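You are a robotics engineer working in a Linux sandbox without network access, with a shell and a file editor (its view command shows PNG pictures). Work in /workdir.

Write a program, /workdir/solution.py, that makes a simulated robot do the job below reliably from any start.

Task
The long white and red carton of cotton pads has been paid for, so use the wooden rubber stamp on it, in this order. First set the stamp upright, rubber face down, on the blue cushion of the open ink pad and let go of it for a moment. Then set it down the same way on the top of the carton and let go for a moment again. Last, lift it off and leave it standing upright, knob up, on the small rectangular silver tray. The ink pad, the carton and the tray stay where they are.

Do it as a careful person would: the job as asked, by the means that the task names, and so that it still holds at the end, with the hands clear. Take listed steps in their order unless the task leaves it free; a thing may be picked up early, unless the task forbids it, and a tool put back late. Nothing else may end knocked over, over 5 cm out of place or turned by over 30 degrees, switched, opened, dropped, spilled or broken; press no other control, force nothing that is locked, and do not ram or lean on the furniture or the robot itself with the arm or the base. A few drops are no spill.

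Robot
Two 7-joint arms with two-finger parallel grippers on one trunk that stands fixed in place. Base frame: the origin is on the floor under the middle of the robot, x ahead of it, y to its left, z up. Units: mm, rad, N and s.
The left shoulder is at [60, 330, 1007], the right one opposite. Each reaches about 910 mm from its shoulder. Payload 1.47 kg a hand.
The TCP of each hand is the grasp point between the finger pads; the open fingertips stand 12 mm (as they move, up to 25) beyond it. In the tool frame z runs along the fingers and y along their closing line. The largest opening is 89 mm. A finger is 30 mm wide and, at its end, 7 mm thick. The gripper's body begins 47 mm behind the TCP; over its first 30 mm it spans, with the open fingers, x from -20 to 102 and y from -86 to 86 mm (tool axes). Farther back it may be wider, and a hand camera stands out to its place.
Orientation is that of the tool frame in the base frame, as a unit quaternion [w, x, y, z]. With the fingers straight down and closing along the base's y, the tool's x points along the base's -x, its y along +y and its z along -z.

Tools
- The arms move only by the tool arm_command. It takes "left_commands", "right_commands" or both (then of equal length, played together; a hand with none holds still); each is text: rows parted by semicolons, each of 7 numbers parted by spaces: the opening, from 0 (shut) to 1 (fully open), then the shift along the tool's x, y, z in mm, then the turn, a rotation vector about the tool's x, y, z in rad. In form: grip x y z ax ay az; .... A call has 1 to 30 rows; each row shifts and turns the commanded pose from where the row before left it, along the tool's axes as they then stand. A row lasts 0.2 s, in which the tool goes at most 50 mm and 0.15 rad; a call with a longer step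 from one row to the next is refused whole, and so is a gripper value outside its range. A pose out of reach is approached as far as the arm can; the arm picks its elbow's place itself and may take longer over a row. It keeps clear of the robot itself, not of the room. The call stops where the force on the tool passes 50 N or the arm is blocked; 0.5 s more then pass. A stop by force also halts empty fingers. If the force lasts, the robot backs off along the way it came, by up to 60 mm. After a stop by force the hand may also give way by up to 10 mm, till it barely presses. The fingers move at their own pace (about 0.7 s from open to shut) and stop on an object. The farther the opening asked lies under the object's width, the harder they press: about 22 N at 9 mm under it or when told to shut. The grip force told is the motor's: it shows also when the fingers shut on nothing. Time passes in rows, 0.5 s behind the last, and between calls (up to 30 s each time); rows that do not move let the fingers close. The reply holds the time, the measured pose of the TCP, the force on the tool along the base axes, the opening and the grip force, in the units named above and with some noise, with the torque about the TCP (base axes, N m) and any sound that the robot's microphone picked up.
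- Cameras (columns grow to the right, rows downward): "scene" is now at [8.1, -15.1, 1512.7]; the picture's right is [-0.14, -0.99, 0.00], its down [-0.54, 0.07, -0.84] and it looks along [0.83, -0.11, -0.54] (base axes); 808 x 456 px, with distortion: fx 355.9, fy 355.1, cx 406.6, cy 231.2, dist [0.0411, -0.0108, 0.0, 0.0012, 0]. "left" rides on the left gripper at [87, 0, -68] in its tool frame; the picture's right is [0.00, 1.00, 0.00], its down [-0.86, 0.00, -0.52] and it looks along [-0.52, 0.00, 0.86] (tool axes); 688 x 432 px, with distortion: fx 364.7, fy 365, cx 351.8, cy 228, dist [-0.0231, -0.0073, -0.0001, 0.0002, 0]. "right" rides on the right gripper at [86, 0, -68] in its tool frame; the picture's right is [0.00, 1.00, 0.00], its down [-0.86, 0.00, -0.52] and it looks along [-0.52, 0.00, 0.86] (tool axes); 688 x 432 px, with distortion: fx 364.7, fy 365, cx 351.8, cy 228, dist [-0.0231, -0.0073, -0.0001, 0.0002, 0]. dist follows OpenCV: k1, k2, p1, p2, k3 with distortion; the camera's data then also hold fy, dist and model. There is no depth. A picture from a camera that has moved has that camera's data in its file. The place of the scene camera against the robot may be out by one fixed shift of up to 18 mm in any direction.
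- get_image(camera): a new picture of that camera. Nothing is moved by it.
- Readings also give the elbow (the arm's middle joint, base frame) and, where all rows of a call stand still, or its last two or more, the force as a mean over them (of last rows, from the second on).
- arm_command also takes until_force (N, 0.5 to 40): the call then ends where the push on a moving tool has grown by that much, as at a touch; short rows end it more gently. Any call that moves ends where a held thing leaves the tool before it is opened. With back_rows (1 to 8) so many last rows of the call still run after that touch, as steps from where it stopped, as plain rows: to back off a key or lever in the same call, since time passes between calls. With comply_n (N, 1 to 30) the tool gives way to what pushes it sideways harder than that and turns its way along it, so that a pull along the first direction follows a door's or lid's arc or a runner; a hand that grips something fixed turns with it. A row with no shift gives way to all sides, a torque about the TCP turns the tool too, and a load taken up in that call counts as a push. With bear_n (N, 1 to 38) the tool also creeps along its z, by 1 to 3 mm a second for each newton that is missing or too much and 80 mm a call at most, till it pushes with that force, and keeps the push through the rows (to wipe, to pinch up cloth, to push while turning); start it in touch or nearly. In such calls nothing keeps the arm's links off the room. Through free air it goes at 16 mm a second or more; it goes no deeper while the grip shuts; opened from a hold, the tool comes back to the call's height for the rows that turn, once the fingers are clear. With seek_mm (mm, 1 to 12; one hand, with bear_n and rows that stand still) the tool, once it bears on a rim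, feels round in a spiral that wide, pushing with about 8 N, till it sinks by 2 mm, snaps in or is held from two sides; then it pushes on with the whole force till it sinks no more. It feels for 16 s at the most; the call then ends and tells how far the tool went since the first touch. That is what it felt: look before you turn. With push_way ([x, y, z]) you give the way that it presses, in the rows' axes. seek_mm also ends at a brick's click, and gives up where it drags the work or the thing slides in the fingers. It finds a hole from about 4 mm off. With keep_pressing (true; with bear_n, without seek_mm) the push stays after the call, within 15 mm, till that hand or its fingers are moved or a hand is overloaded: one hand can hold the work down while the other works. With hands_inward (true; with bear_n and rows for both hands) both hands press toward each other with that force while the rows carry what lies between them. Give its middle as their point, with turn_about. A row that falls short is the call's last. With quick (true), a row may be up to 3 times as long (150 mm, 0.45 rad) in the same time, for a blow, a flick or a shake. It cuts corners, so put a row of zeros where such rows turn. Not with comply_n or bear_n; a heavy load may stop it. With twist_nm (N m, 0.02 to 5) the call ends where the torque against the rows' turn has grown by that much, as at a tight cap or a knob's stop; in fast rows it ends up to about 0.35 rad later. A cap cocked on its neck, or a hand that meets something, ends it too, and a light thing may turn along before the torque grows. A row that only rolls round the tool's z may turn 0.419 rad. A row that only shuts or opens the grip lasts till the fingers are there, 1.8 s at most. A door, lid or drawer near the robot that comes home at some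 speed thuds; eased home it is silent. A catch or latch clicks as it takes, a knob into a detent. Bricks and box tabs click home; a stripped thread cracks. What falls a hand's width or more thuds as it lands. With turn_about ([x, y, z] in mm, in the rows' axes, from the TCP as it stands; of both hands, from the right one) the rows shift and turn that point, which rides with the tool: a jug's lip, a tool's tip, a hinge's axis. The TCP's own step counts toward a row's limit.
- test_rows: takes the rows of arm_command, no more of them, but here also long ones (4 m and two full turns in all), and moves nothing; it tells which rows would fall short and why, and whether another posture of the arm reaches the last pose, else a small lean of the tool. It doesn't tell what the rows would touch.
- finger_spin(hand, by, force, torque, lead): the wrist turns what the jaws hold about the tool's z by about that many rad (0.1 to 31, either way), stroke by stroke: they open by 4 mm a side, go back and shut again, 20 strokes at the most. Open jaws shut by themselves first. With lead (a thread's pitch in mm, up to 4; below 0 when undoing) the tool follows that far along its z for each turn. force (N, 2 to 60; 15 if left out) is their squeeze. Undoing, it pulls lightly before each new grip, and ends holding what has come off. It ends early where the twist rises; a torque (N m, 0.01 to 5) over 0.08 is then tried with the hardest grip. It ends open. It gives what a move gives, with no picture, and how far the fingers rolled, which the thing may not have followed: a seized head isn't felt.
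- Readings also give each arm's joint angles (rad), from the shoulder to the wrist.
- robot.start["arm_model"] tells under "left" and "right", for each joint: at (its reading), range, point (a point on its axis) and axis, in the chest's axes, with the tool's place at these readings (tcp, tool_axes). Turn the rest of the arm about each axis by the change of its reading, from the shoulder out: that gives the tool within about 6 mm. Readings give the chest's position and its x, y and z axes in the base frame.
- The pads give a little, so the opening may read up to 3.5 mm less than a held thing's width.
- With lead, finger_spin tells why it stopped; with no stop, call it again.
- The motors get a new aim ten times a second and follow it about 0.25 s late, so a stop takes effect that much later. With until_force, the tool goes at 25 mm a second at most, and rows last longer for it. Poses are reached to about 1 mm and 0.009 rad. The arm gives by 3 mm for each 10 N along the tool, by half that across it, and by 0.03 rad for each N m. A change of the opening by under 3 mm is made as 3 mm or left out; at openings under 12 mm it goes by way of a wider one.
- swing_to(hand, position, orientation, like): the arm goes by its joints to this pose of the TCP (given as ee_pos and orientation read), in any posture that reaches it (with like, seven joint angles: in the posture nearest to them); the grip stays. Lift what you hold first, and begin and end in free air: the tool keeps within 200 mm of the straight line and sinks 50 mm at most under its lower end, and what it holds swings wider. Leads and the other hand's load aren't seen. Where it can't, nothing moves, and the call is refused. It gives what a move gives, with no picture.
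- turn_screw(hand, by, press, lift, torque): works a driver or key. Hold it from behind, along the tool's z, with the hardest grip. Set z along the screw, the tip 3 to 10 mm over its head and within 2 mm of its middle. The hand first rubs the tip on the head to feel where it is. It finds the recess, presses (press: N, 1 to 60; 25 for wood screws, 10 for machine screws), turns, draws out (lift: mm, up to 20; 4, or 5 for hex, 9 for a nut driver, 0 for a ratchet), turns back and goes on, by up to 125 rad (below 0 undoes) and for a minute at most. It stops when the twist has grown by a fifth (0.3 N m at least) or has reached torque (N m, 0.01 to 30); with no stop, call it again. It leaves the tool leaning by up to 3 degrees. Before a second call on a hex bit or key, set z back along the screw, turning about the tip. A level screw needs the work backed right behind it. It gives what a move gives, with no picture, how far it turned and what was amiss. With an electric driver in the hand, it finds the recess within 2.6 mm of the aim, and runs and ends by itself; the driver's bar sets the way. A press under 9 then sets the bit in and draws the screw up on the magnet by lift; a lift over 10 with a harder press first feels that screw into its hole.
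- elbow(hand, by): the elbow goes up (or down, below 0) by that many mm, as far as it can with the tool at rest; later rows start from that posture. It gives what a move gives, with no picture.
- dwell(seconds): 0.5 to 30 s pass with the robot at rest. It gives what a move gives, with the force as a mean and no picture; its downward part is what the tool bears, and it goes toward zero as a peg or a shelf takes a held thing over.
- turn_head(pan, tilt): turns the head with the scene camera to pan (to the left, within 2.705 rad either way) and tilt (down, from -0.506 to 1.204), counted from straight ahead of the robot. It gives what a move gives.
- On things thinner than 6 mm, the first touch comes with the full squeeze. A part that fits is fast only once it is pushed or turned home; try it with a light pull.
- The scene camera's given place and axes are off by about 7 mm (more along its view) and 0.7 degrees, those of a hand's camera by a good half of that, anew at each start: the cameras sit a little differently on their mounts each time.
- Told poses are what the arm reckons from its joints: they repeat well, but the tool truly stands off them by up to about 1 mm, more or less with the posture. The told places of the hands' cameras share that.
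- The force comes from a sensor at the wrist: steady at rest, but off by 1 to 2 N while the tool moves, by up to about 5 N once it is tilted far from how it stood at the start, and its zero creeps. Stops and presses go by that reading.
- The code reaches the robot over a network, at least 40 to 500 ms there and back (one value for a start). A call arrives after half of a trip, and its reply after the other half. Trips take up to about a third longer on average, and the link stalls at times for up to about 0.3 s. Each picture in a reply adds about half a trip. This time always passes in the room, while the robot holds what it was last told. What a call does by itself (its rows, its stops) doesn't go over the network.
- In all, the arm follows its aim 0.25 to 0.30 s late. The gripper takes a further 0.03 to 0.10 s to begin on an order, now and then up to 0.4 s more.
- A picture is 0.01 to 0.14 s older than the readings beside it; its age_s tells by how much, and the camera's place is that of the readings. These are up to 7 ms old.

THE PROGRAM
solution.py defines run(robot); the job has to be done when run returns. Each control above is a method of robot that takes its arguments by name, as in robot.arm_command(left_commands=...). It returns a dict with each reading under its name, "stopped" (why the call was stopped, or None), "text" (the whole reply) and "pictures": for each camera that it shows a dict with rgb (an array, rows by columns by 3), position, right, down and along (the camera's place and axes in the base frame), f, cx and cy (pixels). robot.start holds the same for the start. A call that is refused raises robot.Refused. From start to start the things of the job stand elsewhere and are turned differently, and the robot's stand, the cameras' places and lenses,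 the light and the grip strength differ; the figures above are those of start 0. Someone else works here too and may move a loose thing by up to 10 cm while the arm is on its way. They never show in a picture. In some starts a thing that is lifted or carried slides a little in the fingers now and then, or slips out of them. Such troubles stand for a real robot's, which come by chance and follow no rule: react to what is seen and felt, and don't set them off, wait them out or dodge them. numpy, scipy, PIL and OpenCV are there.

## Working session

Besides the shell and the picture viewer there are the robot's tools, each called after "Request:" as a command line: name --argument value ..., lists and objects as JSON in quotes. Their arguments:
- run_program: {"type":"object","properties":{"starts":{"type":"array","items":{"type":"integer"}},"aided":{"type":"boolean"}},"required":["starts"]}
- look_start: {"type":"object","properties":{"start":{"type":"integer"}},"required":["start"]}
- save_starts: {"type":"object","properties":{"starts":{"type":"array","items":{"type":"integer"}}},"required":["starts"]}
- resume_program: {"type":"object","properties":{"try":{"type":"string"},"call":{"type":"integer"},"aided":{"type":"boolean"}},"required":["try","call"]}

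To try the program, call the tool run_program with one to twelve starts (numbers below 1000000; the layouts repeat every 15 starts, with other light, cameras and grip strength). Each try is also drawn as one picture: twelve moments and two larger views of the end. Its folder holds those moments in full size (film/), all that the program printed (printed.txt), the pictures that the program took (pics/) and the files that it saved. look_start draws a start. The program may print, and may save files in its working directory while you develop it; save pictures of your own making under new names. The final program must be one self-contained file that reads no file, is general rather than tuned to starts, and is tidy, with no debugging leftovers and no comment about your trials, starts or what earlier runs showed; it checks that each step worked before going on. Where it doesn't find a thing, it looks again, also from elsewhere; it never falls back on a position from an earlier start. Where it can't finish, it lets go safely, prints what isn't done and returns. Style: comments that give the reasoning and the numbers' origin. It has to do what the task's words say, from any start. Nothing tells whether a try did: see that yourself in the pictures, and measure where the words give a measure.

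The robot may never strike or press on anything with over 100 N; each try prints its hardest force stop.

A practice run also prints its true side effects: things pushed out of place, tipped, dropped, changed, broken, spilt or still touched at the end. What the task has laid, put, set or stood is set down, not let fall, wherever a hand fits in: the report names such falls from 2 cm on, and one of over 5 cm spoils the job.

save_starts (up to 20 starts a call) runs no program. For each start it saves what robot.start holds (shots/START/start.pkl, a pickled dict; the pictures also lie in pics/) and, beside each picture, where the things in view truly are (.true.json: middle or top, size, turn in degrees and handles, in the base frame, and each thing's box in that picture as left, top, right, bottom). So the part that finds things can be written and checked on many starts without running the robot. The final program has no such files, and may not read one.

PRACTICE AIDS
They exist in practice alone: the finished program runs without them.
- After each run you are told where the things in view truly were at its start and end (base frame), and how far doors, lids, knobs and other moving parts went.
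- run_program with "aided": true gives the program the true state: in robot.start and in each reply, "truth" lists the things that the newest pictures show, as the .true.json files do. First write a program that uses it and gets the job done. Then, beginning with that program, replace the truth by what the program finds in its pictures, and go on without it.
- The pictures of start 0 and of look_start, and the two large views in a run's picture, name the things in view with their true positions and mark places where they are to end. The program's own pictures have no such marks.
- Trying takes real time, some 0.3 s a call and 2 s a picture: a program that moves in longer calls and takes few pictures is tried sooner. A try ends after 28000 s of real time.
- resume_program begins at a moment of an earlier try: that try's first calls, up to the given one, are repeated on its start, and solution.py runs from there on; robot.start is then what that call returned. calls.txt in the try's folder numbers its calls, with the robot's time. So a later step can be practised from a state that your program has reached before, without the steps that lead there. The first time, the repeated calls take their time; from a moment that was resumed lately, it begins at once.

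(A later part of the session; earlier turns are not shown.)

```bash
cd /workdir; cat src/c_arm.py src/d_plan.py
```

```text
# -------------------------------------------------------------------- arms

# Openings as shares of the widest, 89 mm: wide to see the stamp between the
# fingers, 8 mm to each side of the knob to get past neighbours, and the full grip.
OPEN, AJAR, SHUT = 0.7, 0.54, 0.0
STAMP_HULL = np.vstack([BLOCK_AT + corners(BLOCK + [0, 0, 3]), corners([KNOB - 2] * 3)])
# The wrist's last bend lies 247 mm behind the TCP and 76 mm off the tool's axis,
# and gets 649 mm from the shoulder at most (all from the arm's model).
WRIST_BACK, WRIST_ASIDE, WRIST_REACH = 247.0, 76.0, 649.0
CAMERA_AT, CAMERA_LOOKS = np.array([86.5, 0, -68]), np.array([-0.52, 0, 0.86])     # in the tool frame
LEVEL_TILT = 1.4    # from here on the wrist is turned over, or that bend would hang down to the table


class Setback(Exception):
    """A step did not work. It is done again from a new look."""


class Arm:
    """One arm with its gripper and camera. Both arms share one dict of readings."""

    def __init__(self, robot, side, readings):
        self.robot, self.side, self.readings = robot, side, readings
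        self.outward = 1 if side == 'left' else -1
        chest = Pose(np.array(readings['chest position']), np.array(readings['chest axes']).T)
        model = readings['arm_model'][side]
        self.model_joints, self.limits = np.array(model['at']), np.array(model['range'])
        self.pivots, self.axes = chest.points(model['point']), unit(np.array(model['axis']) @ chest.R.T)
        self.model_tool = chest @ Pose(np.array(model['tcp']), np.array(model['tool_axes']).T)
        self.shoulder = self.pivots[0]
        self.opening = 1.0
        self.mount = np.zeros(3)    # the camera's true place against its told one
        self.load = None            # the held stamp, in the tool's frame

    def reading(self, name):
        return np.array(self.readings[f'{self.side}_{name}'], float)

    @property
    def pose(self):
        return Pose(self.reading('ee_pos'), Rotation.from_quat(np.roll(self.reading('orientation'), -1)).as_matrix())

    def holds(self):
        """Whether something keeps the fingers apart. The neck is 15 mm thick."""
        return self.opening == SHUT and self.reading('grip_width') > 10

    # Where the arm can go

    def bearing(self, tool):
        return np.arctan2(tool.p[..., 1] - self.shoulder[1], tool.p[..., 0] - self.shoulder[0])

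    def roll(self, tool):
        """How far the tool's heading is off the line from the shoulder."""
        return wrap(heading_of(tool) - self.bearing(tool))

    def spare_reach(self, tool):
        fingers = tool.R[..., 2]
        wrist = tool.p - WRIST_BACK * fingers - self.shoulder
        across = np.linalg.norm(np.cross(wrist, fingers), axis=-1)
        return WRIST_REACH - np.hypot((wrist * fingers).sum(-1), across - WRIST_ASIDE)

    def within_reach(self, tool):
        """That pose, drawn towards the shoulder at its height as far as need be."""
        shifts = np.arange(0, 400, 2)[:, None] * unit((self.shoulder - tool.p) * [1, 1, 0])
        return tool.moved(shifts[np.minimum(self.spare_reach(tool.moved(shifts)), 10).argmax()])

    def aimed(self, tool, point):
        """That pose within reach, and turned till the point is well inside the
        picture: 0.3 rad off its middle at most, where its upper edge is 0.56 off."""
        for _ in range(3):
            tool = self.within_reach(tool)
            off = np.cross(CAMERA_LOOKS, unit(tool.local(point) - CAMERA_AT))
            tool = Pose(tool.p, tool.R @ turn(unit(off) * max(np.linalg.norm(off) - 0.3, 0)))
        return self.within_reach(tool)

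    def lowered_nose(self, tool, limit):
        """That pose, tilted back towards 30 degrees as far as `limit` and the reach allow."""
        for dip in np.arange(min(limit, np.arcsin(tool.R[2, 0]) - 0.52), 0, -0.04):
            dipped = Pose(tool.p, tool.R @ turn([0, -dip, 0]))
            if self.spare_reach(dipped) > 50:
                return dipped
        return tool

    def joints_for(self, goal):
        """Joint angles for a pose with the elbow up, by damped least squares; or None."""
        bearing, roll = -self.outward * self.bearing(goal), -self.outward * self.roll(goal)
        joints = np.array([bearing, -0.16, 0, 1.9, 0, 0.87, -roll])
        if tilt_of(goal) > LEVEL_TILT:
            side = np.copysign(1, roll)
            joints = np.array([bearing - 0.2 * side, 0.1, 0.1 * side, 2.5, 2.2 * side, 1.1, -2.6 * side])
        for _ in range(80):
            joints = np.clip(joints, self.limits[:, 0] + 0.05, self.limits[:, 1] - 0.05)
            link, pivots, axes = Pose(np.zeros(3), np.eye(3)), [], []
            for pivot, axis, R in zip(self.pivots, self.axes, turn(self.axes * (joints - self.model_joints)[:, None])):
                pivots.append(link.points(pivot))
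                axes.append(link.R @ axis)
                link = link @ Pose(pivot - R @ pivot, R)
            tool = link @ self.model_tool
            # 300 mm of shift weigh as much as a radian.
            error = np.r_[(goal.p - tool.p) / 300, Rotation.from_matrix(goal.R @ tool.R.T).as_rotvec()]
            if np.linalg.norm(error) < 2e-3:
                return joints
            effect = np.hstack([np.cross(axes, tool.p - pivots) / 300, axes]).T
            change = effect.T @ np.linalg.solve(effect @ effect.T + 2e-3 * np.eye(6), error)
            joints = joints + change * 0.3 / max(np.abs(change).max(), 0.3)
        return None

    # Moves

    def call(self, control, **arguments):
        """Run a control, and notice if it has cost the hand its load."""
        try:
            reply = getattr(self.robot, control)(**arguments)
        except self.robot.Refused as why:
            raise Setback(f'The {self.side} arm refused a move: {why}')
        self.readings.update(reply)
        if self.load is not None and not self.holds():
            raise Setback(f'The stamp has slipped out of the {self.side} hand.')
        return reply['stopped']

    def as_commands(self, steps):
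        rows = (' '.join(f'{value:.4f}' for value in (self.opening, *step)) for step in steps)
        return {f'{self.side}_commands': '; '.join(rows)}

    def steps_along(self, path, pace):
        """Steps of `pace` mm and 0.12 rad at most, each in the tool's axes of its time."""
        steps = []
        for a, b in zip([self.pose, *path], path):
            twist = Rotation.from_matrix(a.R.T @ b.R).as_rotvec()
            count = int(max(np.linalg.norm(b.p - a.p) / pace, np.linalg.norm(twist) / 0.12)) + 1
            steps += [np.r_[(b.p - a.p) @ a.R @ turn(twist * i / count), twist] / count for i in range(count)]
        return steps

    def can_follow(self, path):
        steps = self.steps_along(path, 50.0)
        if len(steps) > 30:     # a test takes 30 rows, but also long ones
            return self.can_follow(path[len(path) % 2 == 0::2])
        return f'{self.side} hand would fall short' not in self.robot.test_rows(**self.as_commands(steps))

    def follow(self, path, pace=30.0, **options):
        """Go through these poses in straight lines; tells why if it was stopped."""
        steps = self.steps_along(path, pace)
        for first in range(0, len(steps), 30):
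            stopped = self.call('arm_command', **self.as_commands(steps[first:first + 30]), **options)
            if stopped:
                return stopped
        return None

    def is_at(self, goal):
        """Near enough: the arm gives by 3 mm for 10 N, and a grip that a low edge
        stops 8 mm short still has the knob's middle between the fingers."""
        return np.linalg.norm(self.pose.p - goal.p) < 8 and angle_between(self.pose, goal) < 0.06

    def expect(self, goal, stopped):
        if not self.is_at(goal):
            raise Setback(f'The {self.side} hand did not arrive: {stopped or "out of reach"}.')

    def go(self, goal, pace=30.0, **options):
        self.expect(goal, self.follow([goal], pace, **options))

    def swing(self, goal):
        joints = self.joints_for(goal)
        posture = {} if joints is None else {'like': joints.tolist()}
        orientation = np.roll(Rotation.from_matrix(goal.R).as_quat(), 1).tolist()
        self.expect(goal, self.call('swing_to', hand=self.side, position=goal.p.tolist(),
                                    orientation=orientation, **posture))

    def set_jaws(self, opening):
        self.opening, self.load = opening, None
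        self.call('arm_command', **self.as_commands([np.zeros(6)]))

    def bear_down(self, force):
        """Push straight down with this force for a second and a half."""
        self.call('arm_command', **self.as_commands(np.zeros((8, 6))),
                  bear_n=float(force), push_way=(-UP @ self.pose.R).tolist())

    # Sight

    def shot(self):
        return self.robot.get_image(camera=self.side)['pictures'][self.side], self.pose

    def picture(self, shot, tool):
        """That shot, without the fingers and what they hold."""
        picture = Picture(shot, tool.R @ self.mount)
        half, tip = self.reading('grip_width') / 2, fingertip(self.reading('grip_width')) + 1
        finger = [(half - 1.5, tip), (half + 9, tip), (half - 1.5, -25), (half + 20, -25)]
        for side in (-1, 1):
            picture.hide(tool.points([(x, side * y, z) for x in (-17, 17) for y, z in finger]))
        if self.load is not None:
            picture.hide((tool @ self.load).points(1.08 * STAMP_HULL))
        return picture

    def look(self):
        return self.picture(*self.shot())


# ---------------------------------------------------------------- planning

HOVER = 34.0        # the carried stamp's height over things: it can slide 30 mm down in the fingers
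RUN_UP = 55.0       # the last, straight stretch to a grip: the fingertips begin it 15 mm short of the knob
AROUND = np.radians(np.arange(0, 360, 10))


def ring(radius, z):
    return [(radius * np.cos(a), radius * np.sin(a), z) for a in np.arange(8) * np.pi / 4]


# The open hand in the tool frame: the fingers, the gripper's body as specified
# and the round wrist behind it, and where the wrist's bend may be.
FINGERS = np.array([(x, side * y, z) for x in (-15, 0, 15) for side in (-1, 1)
                    for y, z in ((18, 24), (32, 22), (39, 0), (45, -25))], float)
GRIPPER = np.vstack([grid((-20, 20, 61, 102), np.linspace(-86, 86, 7), (-47, -77))]
                    + [ring(48, z) for z in range(-90, -300, -40)])
BEND = np.array(ring(WRIST_ASIDE + 50, -WRIST_BACK))

# Shifts along a face and turns on it that leave the whole block on it, with
# 8 mm or more to spare. The tray is wide enough for any turn, if only just.
LEEWAY = {'pad': ((0,), (0, -0.2, 0.2)),
          'carton': ((0, -30, 30, -60, 60), (0,)),
          'tray': ((0, -15, 15), (0, -0.25, 0.25, -0.5, 0.5, -0.8, 0.8))}

# One carry: `grip` is the tool in the stamp's frame, `goal` is where the stamp goes.
Step = namedtuple('Step', 'cost arm grip goal')
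NO_STEP = Step(np.inf, None, None, None)


def cheapest(steps):
    return min(steps, key=lambda step: step.cost, default=NO_STEP)


def knob_grips(stamp, headings, tilts, room):
    """Tool poses that close on the knob, across the stamp's axis.

    The knob sits 6 mm above the TCP, which leaves it most room to slide. Where
    the fingers may only go `room` below its middle, it sits nearer to their
    lower corner, equally far from both edges.
    """
    heading, tilt = grid(headings, tilts).T
    R = tool_axes(heading, tilt)
    sin, cos = np.abs(np.sin(tilt)), np.cos(tilt)
    from_side = np.minimum(15 + 6 * sin, room / (sin + cos))
    from_tip = np.minimum(24.5 + 6 * cos, (room - from_side * sin) / cos)
    knob = np.stack([np.sign(tilt) * (from_side - 15), 0 * tilt, 24.5 - from_tip], 1)
    grips = Pose(stamp.p - (R @ knob[..., None])[..., 0], R)
    return grips.at(np.abs(R[:, :, 1] @ stamp.R[:, 2]) < 0.2)


def neck_grips(stamp, headings, tilt):
    """Tool poses square to the stamp's axis: the fingers fit between knob and
    block with a millimetre to spare on each side, and reach 12 mm past the axis."""
    R = tool_axes(headings, tilt)
    return Pose(stamp.points([0, 0, -28]) - 12 * R[:, :, 2], R)


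def resting_grips(stamp):
    """Standing, the fingers may come down to the block. Lying, they stop 2.5 mm
    above what the knob lies on; if the knob is hemmed in, the neck may be free."""
    axis = stamp.R[:, 2]
    if axis[2] > 0.8:
        return knob_grips(stamp, AROUND, np.radians([15, 22, 30, 38, 45, 52]), 41.0)
    ways = np.arctan2(axis[1], axis[0]) + np.array([0, np.pi])
    knob = knob_grips(stamp, ways[0] + AROUND, np.radians([-34, -28, -22, -16, -8, 5, 18, 30, 42]), KNOB - 2.5)
    neck = neck_grips(stamp, ways, np.arcsin(axis[2]) * np.array([1, -1]))
    return Pose(np.concatenate([knob.p, neck.p]), np.concatenate([knob.R, neck.R]))


class Room:
    """What is known of the table and the things on it, and the ways among them."""

    def __init__(self, arms):
        self.arms = arms
        self.table = None       # z of the table's top
        self.front = None       # x of the table's front edge
        self.places = {}        # poses of the faces that the stamp is set on
        self.overview = []      # the latest pictures of the whole table
        self.whim = 0.0         # chance added to costs, so that a new attempt differs

    def gap(self, points):
        """About how far these points are from the table and the things on it."""
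        height = points[..., 2] - self.table
        gap = np.maximum(height, self.front - points[..., 0])
        for name, face in self.places.items():
            gap = np.minimum(gap, np.maximum(outside(face, BODY[name], points), height - BODY[name][2]))
        return gap

    def top_near(self, points, reach):
        """The height of the highest thing within `reach` of each point."""
        top = np.zeros(points.shape[:-1])
        for name, face in self.places.items():
            top = np.maximum(top, BODY[name][2] * (outside(face, BODY[name], points) < reach))
        return self.table + top

    def levels(self, near=np.zeros(3), reach=np.inf):
        """Heights that the stamp may rest on there. The tray's is as good as the table's."""
        return [self.table] + [self.table + FACE[name][2] for name, face in self.places.items()
                               if name != 'tray' and outside(face, BODY[name], near) < reach]

    def awkwardness(self, arm, tools):
        """A cost for each tool pose: low with the hand straight, well within reach
        and clear of things, infinite where it cannot be. 1 is worth a radian of roll."""
        reach = np.min([arm.spare_reach(each) for each in (tools, tools.moved(HOVER * UP), backed(tools, RUN_UP))], 0)
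        cost = np.full(len(reach), np.inf)
        near = (reach > 12) & (tools.R[:, 2, 0] > -0.6) & (tilt_of(tools) < 1.7)    # never from below
        tools, reach = tools.at(near), reach[near]
        fingers, gripper, bend = (self.gap(placed(*tools, part)).min(1) for part in (FINGERS, GRIPPER, BEND))
        level = tilt_of(tools) > LEVEL_TILT
        gripper = np.where(level, gripper, np.minimum(gripper, bend))
        # The pad's box is wider than the pad, so the fingers may seem to be in it.
        possible = (fingers > -15) & (gripper > 5)
        cost[near] = np.where(possible, 0, np.inf) + (
            np.minimum(arm.roll(tools) ** 2, 2 * np.abs(arm.roll(tools))) + tilt_of(tools) + 3 * level
            + 3 * np.abs(tools.R[:, 2, 1]) + np.maximum(60 - reach, 0) / 30
            + (np.maximum(25 - fingers, 0) / 12) ** 2 + (np.maximum(35 - gripper, 0) / 18) ** 2)
        return cost + self.whim * RANDOM.random(len(cost))

    def best_step(self, arm, stamp, picks, goals, goal_costs, held=False):
        """The cheapest pair of a tool pose at the stamp and a goal for it."""
        pick_costs = np.zeros(1) if held else self.awkwardness(arm, picks)
        i, j = grid(*(np.flatnonzero(np.isfinite(costs)) for costs in (pick_costs, goal_costs))).T
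        if not len(i):
            return NO_STEP
        grips = stamp.inverse() @ picks
        puts = goals.at(j) @ grips.at(i)
        costs = pick_costs[i] + goal_costs[j] + self.awkwardness(arm, puts)
        for k in np.argsort(costs)[:12]:
            poses = [puts.at(k)] if held else [puts.at(k), picks.at(i[k])]
            if np.isfinite(costs[k]) and all(arm.joints_for(pose) is not None for pose in poses):
                return Step(costs[k], arm, grips.at(i[k]), goals.at(j[k]))
        return NO_STEP

    def spots(self, name):
        """Poses of the stamp standing on that face, with costs that favour its middle."""
        shift, twist, half_turn = grid(*LEEWAY[name], (0, np.pi)).T
        spots = self.places[name] @ Pose(np.outer(shift, [1, 0, 0]) + FOOT * UP, turn(np.outer(twist + half_turn, UP)))
        # Pressing on an end that overhangs the table would tip the thing.
        overhanging = (shift != 0) & (spots.p[:, 0] < self.front + 35)
        return spots, np.abs(shift) / max(*LEEWAY[name][0], 1) + 2 * twist ** 2 + np.where(overhanging, np.inf, 0)

    def direct(self, stamp, goals, costs):
        return cheapest(self.best_step(arm, stamp, resting_grips(stamp), goals, costs) for arm in self.arms)

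    def receiving(self, arm, stamp, name):
        """The step that takes the offered stamp from the far side, the fingers
        staying above those of the other hand, which end 13 mm below the knob's middle."""
        headings = -arm.outward * np.radians([60, 70, 80, 90])
        return self.best_step(arm, stamp, knob_grips(stamp, headings, np.radians([38, 45]), 11.5), *self.spots(name))

    def handing_over(self, stamp, name):
        """The step that takes the stamp by its neck and offers it to the other hand,
        between the arms, over the table and higher than the carton."""
        if not upright(stamp):
            return NO_STEP
        steps, picks = [], neck_grips(stamp, AROUND, np.radians(88))
        for giver, taker in (self.arms, self.arms[::-1]):
            offer = Pose(np.array([np.clip(self.front + 120, 620, 680), 50 * taker.outward, self.table + 130]),
                         tool_axes(taker.outward * np.radians(70), np.radians(88)))
            # The offer leans inwards too, and the wrist cannot change sides on the way.
            costs = self.awkwardness(giver, picks) + np.where(giver.roll(picks) * taker.outward > 0.15, 0, np.inf)
            for i in np.argsort(costs)[:5]:
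                if np.isfinite(costs[i]) and giver.joints_for(picks.at(i)) is not None:
                    grip = stamp.inverse() @ picks.at(i)
                    goal = offer @ grip.inverse()
                    steps.append(Step(costs[i] + self.receiving(taker, goal, name).cost, giver, grip, goal))
        return cheapest(steps)

    def elbow_room(self, points):
        """How far points are, seen from above, from the things and the table's edge."""
        return np.min([points[..., 0] - self.front]
                      + [outside(face, BODY[name], points) for name, face in self.places.items()], 0)

    def free_spots(self):
        """A few places of bare wood, clear of things and towards the middle."""
        spots = patch(self.front + np.arange(55, 200, 15), np.arange(-400, 401, 20), self.table)
        around = spots[:, None] + np.array(ring(25, 0) + ring(50, 0))
        bare, views = 0, 0
        for picture in self.overview:
            _, _, warm, seen = picture.colour_at(around)
            bare, views = bare + (seen * (warm > 0.2)).sum(1), views + seen.sum(1)
        spots = spots[(self.elbow_room(spots) > 50) & (bare >= 0.85 * views)]
        rating = np.minimum(self.elbow_room(spots), 90) - np.abs(spots[:, 1]) / 8 - spots[:, 0] / 10
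        return spots[peaks(spots, rating, 80, 5)]

    def table_spots(self, up):
        """Poses of the stamp on the free spots, with that direction of it upwards."""
        spots = self.free_spots() + UP * (FOOT if up[2] > 0 else KNOB)
        turns = HEADINGS[::4] @ Rotation.align_vectors(UP, up)[0].as_matrix()
        poses = Pose(np.repeat(spots, len(turns), 0), np.tile(turns, (len(spots), 1, 1)))
        return poses.at(self.elbow_room(placed(*poses, STAMP_HULL)).min(1) > 15)

    def relaying(self, stamp, name):
        """The step to a free spot from which the stamp can go on. It stays on its
        side if it lies, since standing it on the table may leave a mark."""
        for up in (resting_way(stamp), UP):
            goals = self.table_spots(up)
            onward = [self.direct(Pose(p, R), *self.spots(name)).cost for p, R in zip(*goals)]
            step = self.direct(stamp, goals, np.array(onward))
            if step.arm:
                return step
        return NO_STEP
```

```bash
cd /workdir; cat src/e_job.py; cat dev/build.sh; ls dev
```

```text
# --------------------------------------------------------------------- job

TITLES = {'pad': 'the ink pad', 'carton': 'the carton', 'tray': 'the tray'}
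# Ratings about midway between those of the thing itself and of its best look-alike.
SURE = {'pad': 0.72, 'carton': 0.55, 'tray': 0.8}
# Places (x, and y to the hand's own side) to survey the table from. Each set covers
# all within reach; the second sees what things or fingers hide from the first.
VIEWS = [((540, 430), (680, 300), (540, 170)), ((580, 570), (700, 420), (620, 150))]
VIEW_HEIGHT = 1150.0    # above where the hands start, so clear of the table
VIEW_TILT = 0.54        # with this tilt a hand's camera looks straight down
BLIND_TILT = 0.95       # with more, what lies under the held stamp is hidden or out of the picture
SWING_HEIGHT = 220.0    # over the table: carton, stamp, fingertips and a swing's 50 mm of sag


def convincing(stamp, rating, share=1.0):
    """Whether a fit reaches that share of the rating that tells the stamp from other
    wooden things. Lying, it shows more outline, and more things look like it."""
    return stamp is not None and rating > share * (0.3 if upright(stamp) else 0.42)


class Job:
    def __init__(self, robot):
        readings = dict(robot.start)
        self.arms = [Arm(robot, side, readings) for side in HANDS]
        self.room = Room(self.arms)
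        self.to_do = ['pad', 'carton', 'tray']
        self.stamp = None       # its pose; None while it has to be looked for
        self.last_seen = None   # the point to begin looking from
        self.taken_from = None  # where it rested before it was picked up
        self.let_go_on = None   # the place that it was set on, till it is picked up again
        self.views = cycle(VIEWS)

    # Moving the empty hands

    def withdraw(self, arm):
        """Back out the way the fingers came in, and rise to where the arm can swing."""
        high = self.room.table + SWING_HEIGHT
        if arm.pose.p[2] < high - 5:
            out = arm.within_reach(backed(arm.pose, 90))
            arm.follow([out, arm.within_reach(not_below(out, high))])

    def travel(self, arm, goal):
        if self.room.table is not None:
            self.withdraw(arm)
        arm.swing(arm.within_reach(goal))

    def rest(self, arm):
        """Out of the other hand's way, high above the table's edge."""
        goal = Pose(np.array([450, 420 * arm.outward, VIEW_HEIGHT]), tool_axes(0, 0.26))
        if np.linalg.norm(arm.pose.p - goal.p) > 20:
            self.travel(arm, goal)

    def vantage(self, arm, tool):
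        """High behind that grip, where the camera sees the stamp and its surroundings."""
        return arm.aimed(not_below(backed(tool, 150), max(self.room.table + SWING_HEIGHT, tool.p[2] + 130)), tool.p)

    # Finding things

    def survey(self):
        """Find whatever is not known, from more and more places."""
        room = self.room
        for _ in VIEWS:
            shots = {arm: [] for arm in self.arms}
            for x, y in next(self.views):
                for arm in self.arms:
                    self.travel(arm, Pose(np.array([x, arm.outward * y, VIEW_HEIGHT]), tool_axes(0, VIEW_TILT)))
                    shots[arm].append(arm.shot())
            first = room.table is None
            if first:
                for arm in self.arms:
                    arm.mount = mount_shift([(Picture(shot), tool) for shot, tool in shots[arm]])
            left, right = ([arm.picture(*shot) for shot in shots[arm]] for arm in self.arms)
            room.overview = left + right
            if first:
                room.table = table_height([*zip(left, left[1:]), *zip(right, right[1:])])
            for name in FACE:
                if name not in room.places:
                    face, rating = find_place(room.overview, name, room.table)
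                    if rating > SURE[name]:
                        room.places[name] = face
            if first and room.places:   # the things' own heights tell the table's to about 2 mm
                room.table = np.mean([face.p[2] - FACE[name][2] for name, face in room.places.items()])
            for name, face in room.places.items():
                face.p[2] = room.table + FACE[name][2]
            for levels, ways in (([room.table], [STANDING]), (room.levels(), [STANDING, LYING])):
                if self.stamp is None:  # from this far it rates lower, and a closer look follows
                    stamp, rating = find_stamp(room.overview, levels, ways=ways)
                    self.stamp = stamp if convincing(stamp, rating, 0.85) else None
            missing = [TITLES[name] for name in FACE if name not in room.places] + ['the stamp'] * (self.stamp is None)
            if not missing:
                if room.front is None:
                    nearest = min(thing.p[0] for thing in (self.stamp, *room.places.values()))
                    room.front = table_front(room.overview, room.table, nearest)
                return
        raise Setback(f'Not found: {" and ".join(missing)}.')

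    def look_down_on(self, spot):
        """Two pictures from above that point and to either side, by the nearer hand."""
        arm = min(self.arms, key=lambda arm: np.linalg.norm(spot - arm.shoulder))
        self.rest(self.other(arm))
        pictures = []
        for side in (-70, 70):
            above = np.array([max(spot[0], self.room.front + 100) - 70, spot[1] + side, self.room.table + 240])
            self.travel(arm, Pose(above, tool_axes(0, VIEW_TILT)))
            pictures.append(arm.look())
        return pictures

    def search_nearby(self):
        """Look for the stamp around where it was: it bounces up to 150 mm."""
        spot, self.last_seen = self.last_seen, None
        pictures = self.look_down_on(spot)
        # The carton may hide it in one of the two pictures.
        for some in (pictures, pictures[:1], pictures[1:]):
            stamp, rating = find_stamp(some, self.room.levels(spot, 250), spot, 250)
            if convincing(stamp, rating):
                self.stamp = stamp
                return

    def lose(self, name):
        del self.room.places[name]
        raise Setback(f'Lost sight of {TITLES[name]}.')

    def refit(self, name, pictures):
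        """Refine that thing's pose from close by, where half of it in view is enough.
        False if it is not there, give or take twice the survey's error."""
        face = self.room.places[name]
        found, rating = fit_place(pictures, name, face, [4, 4, 0, 0, 0, 0.025], trust=0.8)
        if rating < 0.7 or np.linalg.norm(found.p - face.p) > 12:
            return False
        self.room.places[name] = found
        return True

    def relocate(self, name, pictures):
        """The same, but if it is not there, search as far as it may have been moved."""
        if self.refit(name, pictures):
            return True
        face, rating = find_place(pictures, name, self.room.table, self.room.places[name].p)
        if rating > SURE[name]:
            self.room.places[name] = face
        return rating > SURE[name]

    def accept_stamp(self, fit, picture):
        """Believe a fit only if the newest picture bears it out, which takes less
        where it is as expected. Tells whether it is."""
        before, found = self.stamp, fit[0]
        self.stamp, self.last_seen = None, before.p
        if found is not None:
            # Half a turn makes no difference to the stamp, but to a grip planned on it.
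            found = found if found.R[:, 0] @ before.R[:, 0] > 0 else Pose(found.p, found.R * [-1, -1, 1])
            expected = np.linalg.norm(found.p - before.p) < 20 and angle_between(found, before) < 0.3
            if convincing(found, rate_stamp([picture], *found.at(np.newaxis))[0], 0.75 if expected else 1):
                self.stamp = found
                return expected
        raise Setback('The stamp is not where it was expected.')

    # Handling the stamp

    def other(self, arm):
        return self.arms[arm is self.arms[0]]

    def take(self, step, levels):
        """Close on the stamp, after a look from above and one from close by."""
        arm = step.arm
        self.travel(arm, self.vantage(arm, self.stamp @ step.grip))
        pictures = [arm.look()]
        if not self.accept_stamp(find_stamp(pictures, levels, self.stamp.p), pictures[-1]):
            raise Setback('The stamp has moved.')
        arm.opening = OPEN
        arm.go(arm.within_reach(backed(self.stamp @ step.grip, 70)))
        pictures.append(arm.look())
        if not self.accept_stamp(fit_stamp(pictures, self.stamp), pictures[-1]):
            raise Setback('The stamp has moved.')
        arm.opening, pick = AJAR, self.stamp @ step.grip
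        arm.go(backed(pick, RUN_UP), pace=5)
        arm.go(pick, pace=5, until_force=6)
        arm.set_jaws(SHUT)
        # The knob reads 31 mm and the neck 23; the block's length or nothing reads otherwise.
        if not 18 < arm.reading('grip_width') < 35:
            self.stamp = None
            raise Setback('The fingers did not close on the stamp.')
        load = arm.pose.inverse() @ self.stamp
        arm.load = Pose(load.p * [1, 0, 1], load.R)     # the jaws have centred it
        self.stamp = self.let_go_on = None

    def cleared(self, arm, tool):
        """That pose, raised till stamp and hand are above all things near them. Near is
        60 mm: with the ramp up to there, that also clears a thing moved by 100 mm."""
        stamp, hand = tool @ arm.load, tool.points(GRIPPER)
        # A lying stamp may swing down about its knob; the block's corners are 69 mm from that.
        held = np.vstack([stamp.points(STAMP_HULL), stamp.p + (HOVER - 78) * UP])
        lacking = np.r_[self.room.top_near(held, 60) + HOVER - held[:, 2], self.room.top_near(hand, 60) + 15 - hand[:, 2]]
        return tool.moved(max(lacking.max(), 0) * UP)

    def way_over(self, arm, end):
        """Tool poses from above here to above `end`: low, and away from the table's
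        edge, so that the stamp neither falls far nor to the floor should it slip."""
        start = arm.pose
        # The wrist cannot roll on past half a turn, so the shorter way round may not do.
        sweep = arm.bearing(end) + arm.roll(end) - arm.bearing(start) - arm.roll(start)
        pitch = Rotation.from_matrix((turn(sweep * UP) @ start.R).T @ end.R).as_rotvec()
        count = int(np.linalg.norm((end.p - start.p)[:2]) / 30 + (abs(sweep) + np.linalg.norm(pitch)) / 0.25) + 1
        # A fallen stamp bounces about 150 mm; beyond x = 720 the arms hardly reach across.
        lane, path = min(self.room.front + 170, 720), []
        for i in range(count + 1):
            share, from_ends = i / count, min(i, count - i)
            p = start.p + share * (end.p - start.p)
            p[0] += np.clip(lane - p[0], 0, 20 * from_ends)
            tool = Pose(p, turn(share * sweep * UP) @ start.R @ turn(share * pitch))
            # A wrist that passes through straight may come out bent the way that reaches less.
            if tilt_of(tool) < LEVEL_TILT:
                tool = arm.lowered_nose(tool, 0.1 * from_ends)
            path.append(self.cleared(arm, tool))
        # Ramps in place of steps: 20 mm from one pose to the next at most.
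        heights, order = np.array([tool.p[2] for tool in path]), np.arange(count + 1)
        heights = (heights - 20 * np.abs(order - order[:, None])).max(1)
        return [arm.within_reach(not_below(tool, height)) for tool, height in zip(path, heights)]

    def carry(self, arm, goal):
        """Bring the held stamp over that pose."""
        lifted, *path = self.way_over(arm, goal @ arm.load.inverse())
        arm.go(lifted, pace=12)
        if (tilt_of(lifted) > LEVEL_TILT) == (tilt_of(path[-1]) > LEVEL_TILT) and arm.can_follow(path):
            stopped = arm.follow(path)
            if stopped:
                arm.expect(path[-1], stopped)
        if not arm.is_at(path[-1]):     # the arm has to change its posture, which takes room
            high = self.room.table + SWING_HEIGHT + 30
            arm.follow([arm.within_reach(not_below(arm.pose, high))])
            arm.swing(arm.within_reach(not_below(path[-1], high)))
            arm.go(path[-1])

    def set_down(self, arm, goal):
        """Feel for the top below, press lightly, let go and wait. The stamp may
        have slid down in the fingers, so the whole way down is felt."""
        tool = goal @ arm.load.inverse()
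        arm.follow([tool.moved(HOVER * UP)], pace=5, until_force=3)
        idle = arm.reading('ft_force')[2]
        # At 8 mm/s the stop's delay of 0.25 s adds 2 mm, which is 6 N at most.
        arm.follow([tool.moved(-10 * UP)], pace=1.6, until_force=3)
        arm.bear_down(max(idle + 5, 1))
        if arm.reading('ft_force')[2] < idle + 2:
            raise Setback('The stamp met nothing to stand on.')
        self.stamp, self.last_seen = None, goal.p
        arm.set_jaws(OPEN)
        arm.call('dwell', seconds=1.5)

    def pass_on(self, giver, name):
        """Have the other hand take the offered stamp; returns that hand's step."""
        taker = self.other(giver)
        for attempts_left in (2, 1, 0):
            self.stamp = giver.pose @ giver.load
            step = self.room.receiving(taker, self.stamp, name)
            if not step.arm:
                raise Setback('The other hand cannot take the stamp.')
            try:
                self.take(step, [self.stamp.p[2] - FOOT])
                break
            except Setback:
                if not (attempts_left and giver.holds()):
                    raise
                if self.stamp is not None:
                    giver.load = giver.pose.inverse() @ self.stamp
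                taker.set_jaws(OPEN)
        giver.set_jaws(AJAR)
        giver.go(backed(giver.pose, 40), pace=15)
        self.rest(giver)
        return step

    def step_with_load(self, arm, goals, costs):
        return self.room.best_step(arm, arm.pose @ arm.load, arm.pose.at(np.newaxis), goals, costs, held=True)

    def look_aside(self, arm, name, picture):
        """Find that thing with the stamp in hand: step aside and point the camera
        down, so that the stamp hides little of it."""
        here, room = arm.pose, self.room
        shifts = grid(np.arange(-200, 201, 25), np.arange(-200, 201, 25), (60, 130))
        views = Pose(here.p + shifts, tool_axes(heading_of(here), min(tilt_of(here), VIEW_TILT)))
        # Its edges should show, and as much as may be of where it could have been moved to.
        wanted = room.places[name].points(np.vstack([EDGES[name][::8, :3], ring(100, 0)]))
        rating = picture.share_seen(here.points((wanted - views.p[:, None]) @ views.R))
        rating -= (np.linalg.norm(shifts, axis=1) + 3 * np.maximum(room.front + 100 - views.p[:, 0], 0)) / 1500
        usable = (arm.spare_reach(views) > 20) & (views.p[:, 0] > room.front + 30)
        for i in peaks(shifts[usable], rating[usable], 140, 3):
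            self.carry(arm, Pose(views.p[usable][i], views.R) @ arm.load)
            if self.relocate(name, [arm.look()]):
                return
        self.lose(name)

    def deliver(self, step, name):
        """Set the held stamp on that place, making sure first where exactly it is."""
        arm, spot = step.arm, self.room.places[name].inverse() @ step.goal
        self.carry(arm, step.goal)
        if tilt_of(arm.pose) < BLIND_TILT:
            picture = arm.look()
            if not self.refit(name, [picture]):
                self.look_aside(arm, name, picture)
                step = self.step_with_load(arm, *self.room.spots(name))
                if not step.arm:
                    raise Setback(f'This grip no longer reaches {TITLES[name]}.')
                spot = self.room.places[name].inverse() @ step.goal
                self.carry(arm, step.goal)
        self.set_down(arm, self.room.places[name] @ spot)
        self.let_go_on = name

    def look_back(self, arm, name):
        """Back off, and see from two places how the stamp was left on that thing."""
        tool, pictures = arm.pose, []
        for view in (arm.within_reach(backed(tool, 70)), self.vantage(arm, tool)):
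            arm.go(view, pace=20)
            pictures.append(arm.look())
        self.relocate(name, pictures)
        stamp, rating = find_stamp(pictures, self.room.levels(self.last_seen, 130), self.last_seen)
        if convincing(stamp, rating):
            self.stamp = stamp

    def bring_to(self, name):
        """Set the stamp on that place, or else on a spot from where it can go on."""
        room = self.room
        # Standing it up takes a hand too level to see the place, so that is checked beforehand.
        if not upright(self.stamp) and not self.relocate(name, self.look_down_on(room.places[name].p)):
            self.lose(name)
        direct, offer = room.direct(self.stamp, *room.spots(name)), room.handing_over(self.stamp, name)
        step = cheapest([direct, offer])
        if not step.arm:
            step = room.relaying(self.stamp, name)
        if not step.arm:
            self.stamp, self.last_seen = None, self.stamp.p
            raise Setback(f'No grip gets the stamp to {TITLES[name]}.')
        self.rest(self.other(step.arm))
        self.take(step, room.levels(self.stamp.p, 130))
        self.taken_from = step.arm.pose @ step.arm.load
        if step is offer:
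            self.carry(step.arm, step.goal)
            step = self.pass_on(step.arm, name)
        elif step is not direct:
            self.carry(step.arm, step.goal)
            return self.set_down(step.arm, step.goal)
        self.deliver(step, name)
        self.look_back(step.arm, name)

    def stands_on(self, name):
        """Whether the stamp was set on that place and is seen to stand upright,
        all of it on the face. Looks for whatever is not known."""
        if self.stamp is None and self.last_seen is not None:
            self.search_nearby()
        if self.stamp is None or len(self.room.places) < len(FACE):
            self.survey()
        face, rubber = self.room.places[name], self.stamp.points(corners(BLOCK * [1, 1, 0]) - FOOT * UP)
        # Fits are good to about 3 mm across and 6 mm in height.
        on_face = outside(face, FACE[name], rubber).max() < 3 and abs(face.local(rubber)[:, 2].mean()) < 10
        return self.let_go_on == name and upright(self.stamp) and on_face

    def advance(self):
        """Tick off the next place if the stamp stands there, and take it on."""
        self.free_hands(self.put_aside)
        name = self.to_do[0]
        if self.stands_on(name):
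            print(f'The stamp stands on {TITLES[self.to_do.pop(0)]}.')
            self.room.whim = 0.0
        elif self.let_go_on == name:
            self.let_go_on = None
            raise Setback(f'The stamp does not stand well on {TITLES[name]}.')
        if self.to_do:
            self.bring_to(self.to_do[0])

    # After a setback

    def put_aside(self, arm):
        """Set the held stamp back, or on a free spot, or at worst straight down."""
        options = [self.taken_from.at(np.newaxis)] + [self.room.table_spots(up) for up in (resting_way(self.taken_from), UP)]
        for goals in options:
            step = self.step_with_load(arm, goals, np.zeros(len(goals.p)))
            if step.arm:
                self.carry(arm, step.goal)
                return self.set_down(arm, step.goal)
        self.lower_and_release(arm)

    def lower_and_release(self, arm):
        arm.follow([arm.pose.moved((self.room.table - arm.pose.p[2]) * UP)], pace=3, until_force=3)
        self.stamp, self.last_seen = None, arm.pose.p
        arm.set_jaws(OPEN)

    def free_hands(self, put_down):
        """Open the hands, having `put_down` see to the stamp if one still holds it."""
        for arm in sorted(self.arms, key=lambda arm: arm.load is not None and arm.holds()):
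            if arm.load is not None and arm.holds():
                put_down(arm)
            elif arm.load is not None:
                self.stamp, self.last_seen = None, arm.pose.p
            if arm.opening < OPEN:
                arm.set_jaws(OPEN)
            if self.room.table is not None:
                self.withdraw(arm)


def attempt(action, *arguments):
    """Do that, and tell whether it went without a setback."""
    try:
        action(*arguments)
    except Setback as setback:
        print(setback)
        return False
    return True


def run(robot):
    job = Job(robot)
    for _ in range(25):     # four rounds if all goes well; the rest is for setbacks
        if job.to_do and not attempt(job.advance):
            job.room.whim += 0.5
    attempt(job.free_hands, job.lower_and_release)
    for arm in job.arms:
        attempt(job.rest, arm)
    if job.to_do:
        print(f'Not done: standing the stamp on {" and then on ".join(TITLES[name] for name in job.to_do)}.')
#!/bin/bash
cd /workdir; cat src/[a-y]_*.py > solution.py
for f in "$@"; do cat dev/$f.py >> solution.py; done
python3 -c "import ast;ast.parse(open('solution.py').read())"; wc -l solution.py
aided1.py
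aided1_lib.py
aided2.py
base.py
build.sh
cam.py
data.py
errs.py
layouts.py
lib.py
mont.py
ratings.py
shifts.pkl
show.sh
sol_backup_aided2.py
src_backup1
src_backup2
sub.py
t1.py
t10.py
t11.py
t12.py
t13.py
t14.py
t15.py
t16.py
t2.py
t20.py
t21.py
t22.py
t23.py
t24.py
t25.py
t3.py
t4.py
t5.py
t6.py
t7.py
t8.py
t9.py
tail.py
tail_drop.py
```

```bash
cd /workdir; dev/build.sh; cat dev/tail.py; cat dev/show.sh; ls runs | tail -20; cat runs/013*start25/printed.txt | head -40
```

```text
1343 solution.py


# ======================= development only =======================
import builtins, json, time, traceback
def print(*a):
    builtins.print(*a, file=open('log.txt', 'a'))
    if a and not str(a[0]).startswith(' '): builtins.print(*a)
def _r(v, n=0): return np.round(np.asarray(v, float), n).tolist()
def _pose(P): return None if P is None else (_r(P.p, 1), 'yaw', round(float(np.degrees(np.arctan2(P.R[1, 0], P.R[0, 0]))), 1), 'lean', round(float(np.degrees(np.arccos(np.clip(P.R[2, 2], -1, 1)))), 1))
_call = Arm.call
def call(self, control, **kw):
    try: return _call(self, control, **kw)
    finally:
        r = self.readings; T = self.pose
        extra = [l for l in r['text'].split('\n') if l and not l.startswith(('time_s', 'left_', 'right_', 'chest', 'head', 'left joints', 'right joints'))]
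        n = kw.get(self.side + '_commands', '').count(';') + 1
        print(f"  {r['time_s']:6.1f} {self.side[0]} {control[:5]}{n} {[k for k in kw if k in ('until_force', 'bear_n')] or ''} p={_r(T.p, 1)} h{np.degrees(heading_of(T)):.0f} t{np.degrees(tilt_of(T)):.0f} F={_r(self.reading('ft_force'), 1)} w={self.reading('grip_width')} g={self.reading('finger_force')} q={_r(self.reading('joint angles'), 2)}", str(extra)[:200] if extra else '')
Arm.call = call
_meta = []
_shot = Arm.shot
def shot(self):
    r = self.robot.get_image(camera=self.side)
    keep = [t for t in r.get('truth', []) if t['name'] in ('rubber stamp', 'ink pad', 'cotton pad carton', 'silver tray')]
    _meta.append(dict(cam=self.side, tag=traceback.extract_stack()[-3].name, truth=keep, width=float(self.reading('grip_width')), pos=_r(self.pose.p, 2), quat=_r(self.reading('orientation'), 4), mount=_r(self.mount, 2),
                      load=None if self.load is None else [self.load.p.tolist(), self.load.R.tolist()]))
    json.dump(_meta, open('meta.json', 'w'))
    print('   pic', len(_meta) + 2, _meta[-1]['tag'], [(t['name'][:6], t.get('centre', t.get('top')), t['yaw'], t.get('tilt')) for t in keep if t['name'] != 'ink pad' or 'top' in t] or '')
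    return r['pictures'][self.side], self.pose
Arm.shot = shot
def _spy(name, show):
    f = globals()[name]
    def g(*a, **k):
        t = time.process_time(); out = f(*a, **k); print('    ', name, show(a, out), f'{time.process_time() - t:.1f}s'); return out
    globals()[name] = g
_spy('find_stamp', lambda a, o: (len(a[0]), _pose(o[0]), round(o[1], 2)))
_spy('find_place', lambda a, o: (a[1], len(a[0]), _pose(o[0]), round(o[1], 2)))
_spy('mount_shift', lambda a, o: _r(o, 1))
_spy('table_height', lambda a, o: o)
_spy('table_front', lambda a, o: (o, a[1]))
_un = Job.refit
def refit(self, name, pictures):
    face = self.room.places[name]
    found, rating = fit_place(pictures, name, face, [4, 4, 0, 0, 0, 0.025], trust=0.8)
    out = _un(self, name, pictures); print('     refit', name, out, round(rating, 2), _r(found.p - face.p, 1), _r(found.p, 1)); return out
Job.refit = refit
def can_follow(self, path, _f=Arm.can_follow):
    out = _f(self, path); print('     can_follow', len(path), out); return out
Arm.can_follow = can_follow
_acc = Job.accept_stamp
def accept_stamp(self, fit, picture):
    print('     accept', _pose(fit[0]), round(fit[1], 2), fit[0] and round(float(rate_stamp([picture], fit[0].p[None], fit[0].R[None])[0]), 2))
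    return _acc(self, fit, picture)
Job.accept_stamp = accept_stamp
_take = Job.take
def take(self, step, levels):
    a, b = self.stamp @ step.grip, step.goal @ step.grip
    print(f"  TAKE {step.arm.side} cost {step.cost:.1f} tilt {np.degrees(tilt_of(a)):.0f}/{np.degrees(tilt_of(b)):.0f} roll {np.degrees(step.arm.roll(a)):.0f}/{np.degrees(step.arm.roll(b)):.0f} goal {_pose(step.goal)}")
    return _take(self, step, levels)
Job.take = take
#!/bin/bash
# usage: show.sh run from to : compact log
sed -n "$2,$3p" /workdir/runs/$1/log.txt | grep -v can_follow | sed 's/, (.ink pa.*//; s/ g=[0-9.]*//; s/(right hand)//; s/(left hand)//; s/the force on the tool changed.*/FORCE/; s/the held thing left.*/LEFT/; s/\.0\b//g; s/, /,/g' | if [ -z "$4" ]; then sed 's/ q=\[[^]]*\]//'; else cat; fi | cut -c1-170
011_start11
011_start13
011_start14
011_start2
011_start7
011_start8
012_start14
012_start19
012_start2
012_start24
012_start25
012_start7
013_start24
013_start25
013_start26
013_start27
013_start28
013_start30
013_start31
013_start33
The stamp stands on the ink pad.
The stamp stands on the carton.
The stamp has slipped out of the right hand.
The stamp has slipped out of the left hand.
The left arm refused a move: it found no way there; nothing moved
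The left arm refused a move: it found no way there; nothing moved
The left arm refused a move: it found no way there; nothing moved
The stamp has slipped out of the left hand.
The stamp stands on the tray.
```

```bash
cd /workdir; grep -n "TAKE\|refused\|slipped\|stands" runs/013_start25/log.txt | cut -c1-200; n=$(grep -n "refused" runs/013_start25/log.txt | head -1 | cut -d: -f1); dev/show.sh 013_start25 $((n-22)) $((n+2)) q
```

```text
3:   pic 3 stands_on [('rubber', [564.0, -261.0, 839.0], 57.0, 0), ('ink pa', [616.0, -103.0, 814.0], -105.0, None), ('cotton', [763.0, -605.0, 831.0], -93.0, 0), ('silver', [645.0, 325.0, 804.0], 67.
5:   pic 4 stands_on [('rubber', [564.0, -261.0, 839.0], 57.0, 0), ('ink pa', [616.0, -103.0, 814.0], -105.0, None), ('cotton', [763.0, -605.0, 831.0], -93.0, 0), ('silver', [645.0, 325.0, 804.0], 67.
7:   pic 5 stands_on [('rubber', [564.0, -261.0, 839.0], 57.0, 0), ('ink pa', [616.0, -103.0, 814.0], -105.0, None), ('cotton', [763.0, -605.0, 831.0], -93.0, 0), ('silver', [645.0, 325.0, 804.0], 67.
9:   pic 6 stands_on [('rubber', [564.0, -261.0, 839.0], 57.0, 0), ('ink pa', [616.0, -103.0, 814.0], -105.0, None), ('cotton', [763.0, -605.0, 831.0], -93.0, 0), ('silver', [645.0, 325.0, 804.0], 67.
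11:   pic 7 stands_on [('rubber', [564.0, -261.0, 839.0], 57.0, 0), ('ink pa', [616.0, -103.0, 814.0], -105.0, None), ('cotton', [763.0, -605.0, 831.0], -93.0, 0), ('silver', [645.0, 325.0, 804.0], 67
13:   pic 8 stands_on [('rubber', [564.0, -261.0, 839.0], 57.0, 0), ('ink pa', [616.0, -103.0, 814.0], -105.0, None), ('cotton', [763.0, -605.0, 831.0], -93.0, 0), ('silver', [645.0, 325.0, 804.0], 67
23:  TAKE right cost 0.5 tilt 15/15 roll 2/7 goal ([615.2, -104.1, 875.6], 'yaw', 75.4, 'lean', 0.0)
50:The stamp stands on the ink pad.
51:  TAKE right cost 1.5 tilt 30/30 roll -32/22 goal ([761.0, -606.3, 923.6], 'yaw', 87.2, 'lean', 0.0)
86:The stamp stands on the carton.
87:  TAKE right cost 5.3 tilt 52/52 roll -48/13 goal ([640.6, 307.7, 865.6], 'yaw', -142.4, 'lean', 0.0)
105:The stamp has slipped out of the right hand.
119:  TAKE left cost 16.5 tilt 28/80 roll -137/40 goal ([646.2, 321.6, 865.6], 'yaw', 37.9, 'lean', 0.0)
131:The stamp has slipped out of the left hand.
146:  TAKE left cost 19.1 tilt 28/80 roll -146/40 goal ([646.1, 321.6, 865.6], 'yaw', 38.0, 'lean', 0.0)
166:The left arm refused a move: it found no way there; nothing moved
189:  TAKE left cost 19.0 tilt 34/74 roll -133/37 goal ([646.0, 321.6, 865.6], 'yaw', 38.0, 'lean', 0.0)
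209:The left arm refused a move: it found no way there; nothing moved
232:  TAKE left cost 19.1 tilt 28/80 roll -137/37 goal ([646.1, 321.6, 865.6], 'yaw', 37.9, 'lean', 0.0)
246:The left arm refused a move: it found no way there; nothing moved
269:  TAKE left cost 19.7 tilt 34/74 roll -137/51 goal ([646.1, 321.7, 865.6], 'yaw', 52.2, 'lean', 0.0)
281:The stamp has slipped out of the left hand.
291:  TAKE left cost 2.3 tilt 15/15 roll 60/5 goal ([646.1, 321.7, 865.6], 'yaw', 95.2, 'lean', 0.0)
318:The stamp stands on the tray.
   pic 31 look_down_on [('rubber',[586,-27,822],-1,108)
     refit tray True 1.1 [-0,0,0] [646.2,321.7,803.6]
  TAKE left cost 19.1 tilt 28/80 roll -146/40 goal ([646.1,321.6,865.6],'yaw',38,'lean',0)
   203.7 l swing1  p=[492,-26.3,1019.6] h179 t26 F=[-0.2,-0.2,0.5] w=62.5 q=[0.44,0.04,0.36,1.96,-0.45,0.85,-2.12] 
   pic 32 take [('rubber',[586,-27,822],-1,108)
     find_stamp (1,([566.1,-26.2,812.7],'yaw',-0.7,'lean',107.8),0.57) 1.1s
     accept ([566.1,-26.2,812.7],'yaw',-0.7,'lean',107.8) 0.57 0.57
   207.5 l arm_c5  p=[530.6,-25,890.8] h180 t28 F=[-0.2,-0.5,0.6] w=62.5 q=[0.44,0.3,0.28,2.03,-0.76,0.57,-1.85] 
   pic 33 take [('rubber',[586,-27,822],-1,108)
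     accept ([564.3,-26.6,815.8],'yaw',-0.5,'lean',107.8) 0.62 0.61
   209.6 l arm_c3  p=[536.2,-25.5,878.7] h180 t28 F=[-0.1,-0.2,0.6] w=48.5 q=[0.45,0.33,0.26,2.01,-0.79,0.55,-1.83] 
   212.6 l arm_c11 ['until_force'] p=[561.3,-27.9,831.3] h180 t28 F=[-0.1,-0.4,0.1] w=48.5 q=[0.47,0.48,0.21,1.93,-0.89,0.49,-1.76] 
   213.7 l arm_c1  p=[561.2,-27.4,830.9] h179 t28 F=[-0.4,-0.4,0.5] w=31.2 q=[0.47,0.48,0.21,1.94,-0.89,0.48,-1.77] 
   215.8 l arm_c7  p=[561.7,-27.7,909.1] h179 t28 F=[-0.3,-0.5,-0.2] w=31.2 q=[0.4,0.34,0.3,1.92,-0.72,0.62,-1.95] 
   217.7 l arm_c5  p=[561.1,-27.4,1049] h179 t28 F=[0,-0.3,-0.5] w=31.2 q=[0.36,0.2,0.39,1.72,-0.49,0.91,-2.19] 
   217.7 l swing1  p=[561.1,-27.4,1049] h179 t28 F=[0,-0.3,-0.5] w=31.2 q=[0.36,0.2,0.39,1.72,-0.49,0.91,-2.19] 
The left arm refused a move: it found no way there; nothing moved
   218.7 l arm_c1  p=[561.1,-27.4,1049.5] h179 t28 F=[-0.3,-0.3,-0.1] w=31.2 q=[0.36,0.2,0.39,1.72,-0.49,0.91,-2.19] 
```

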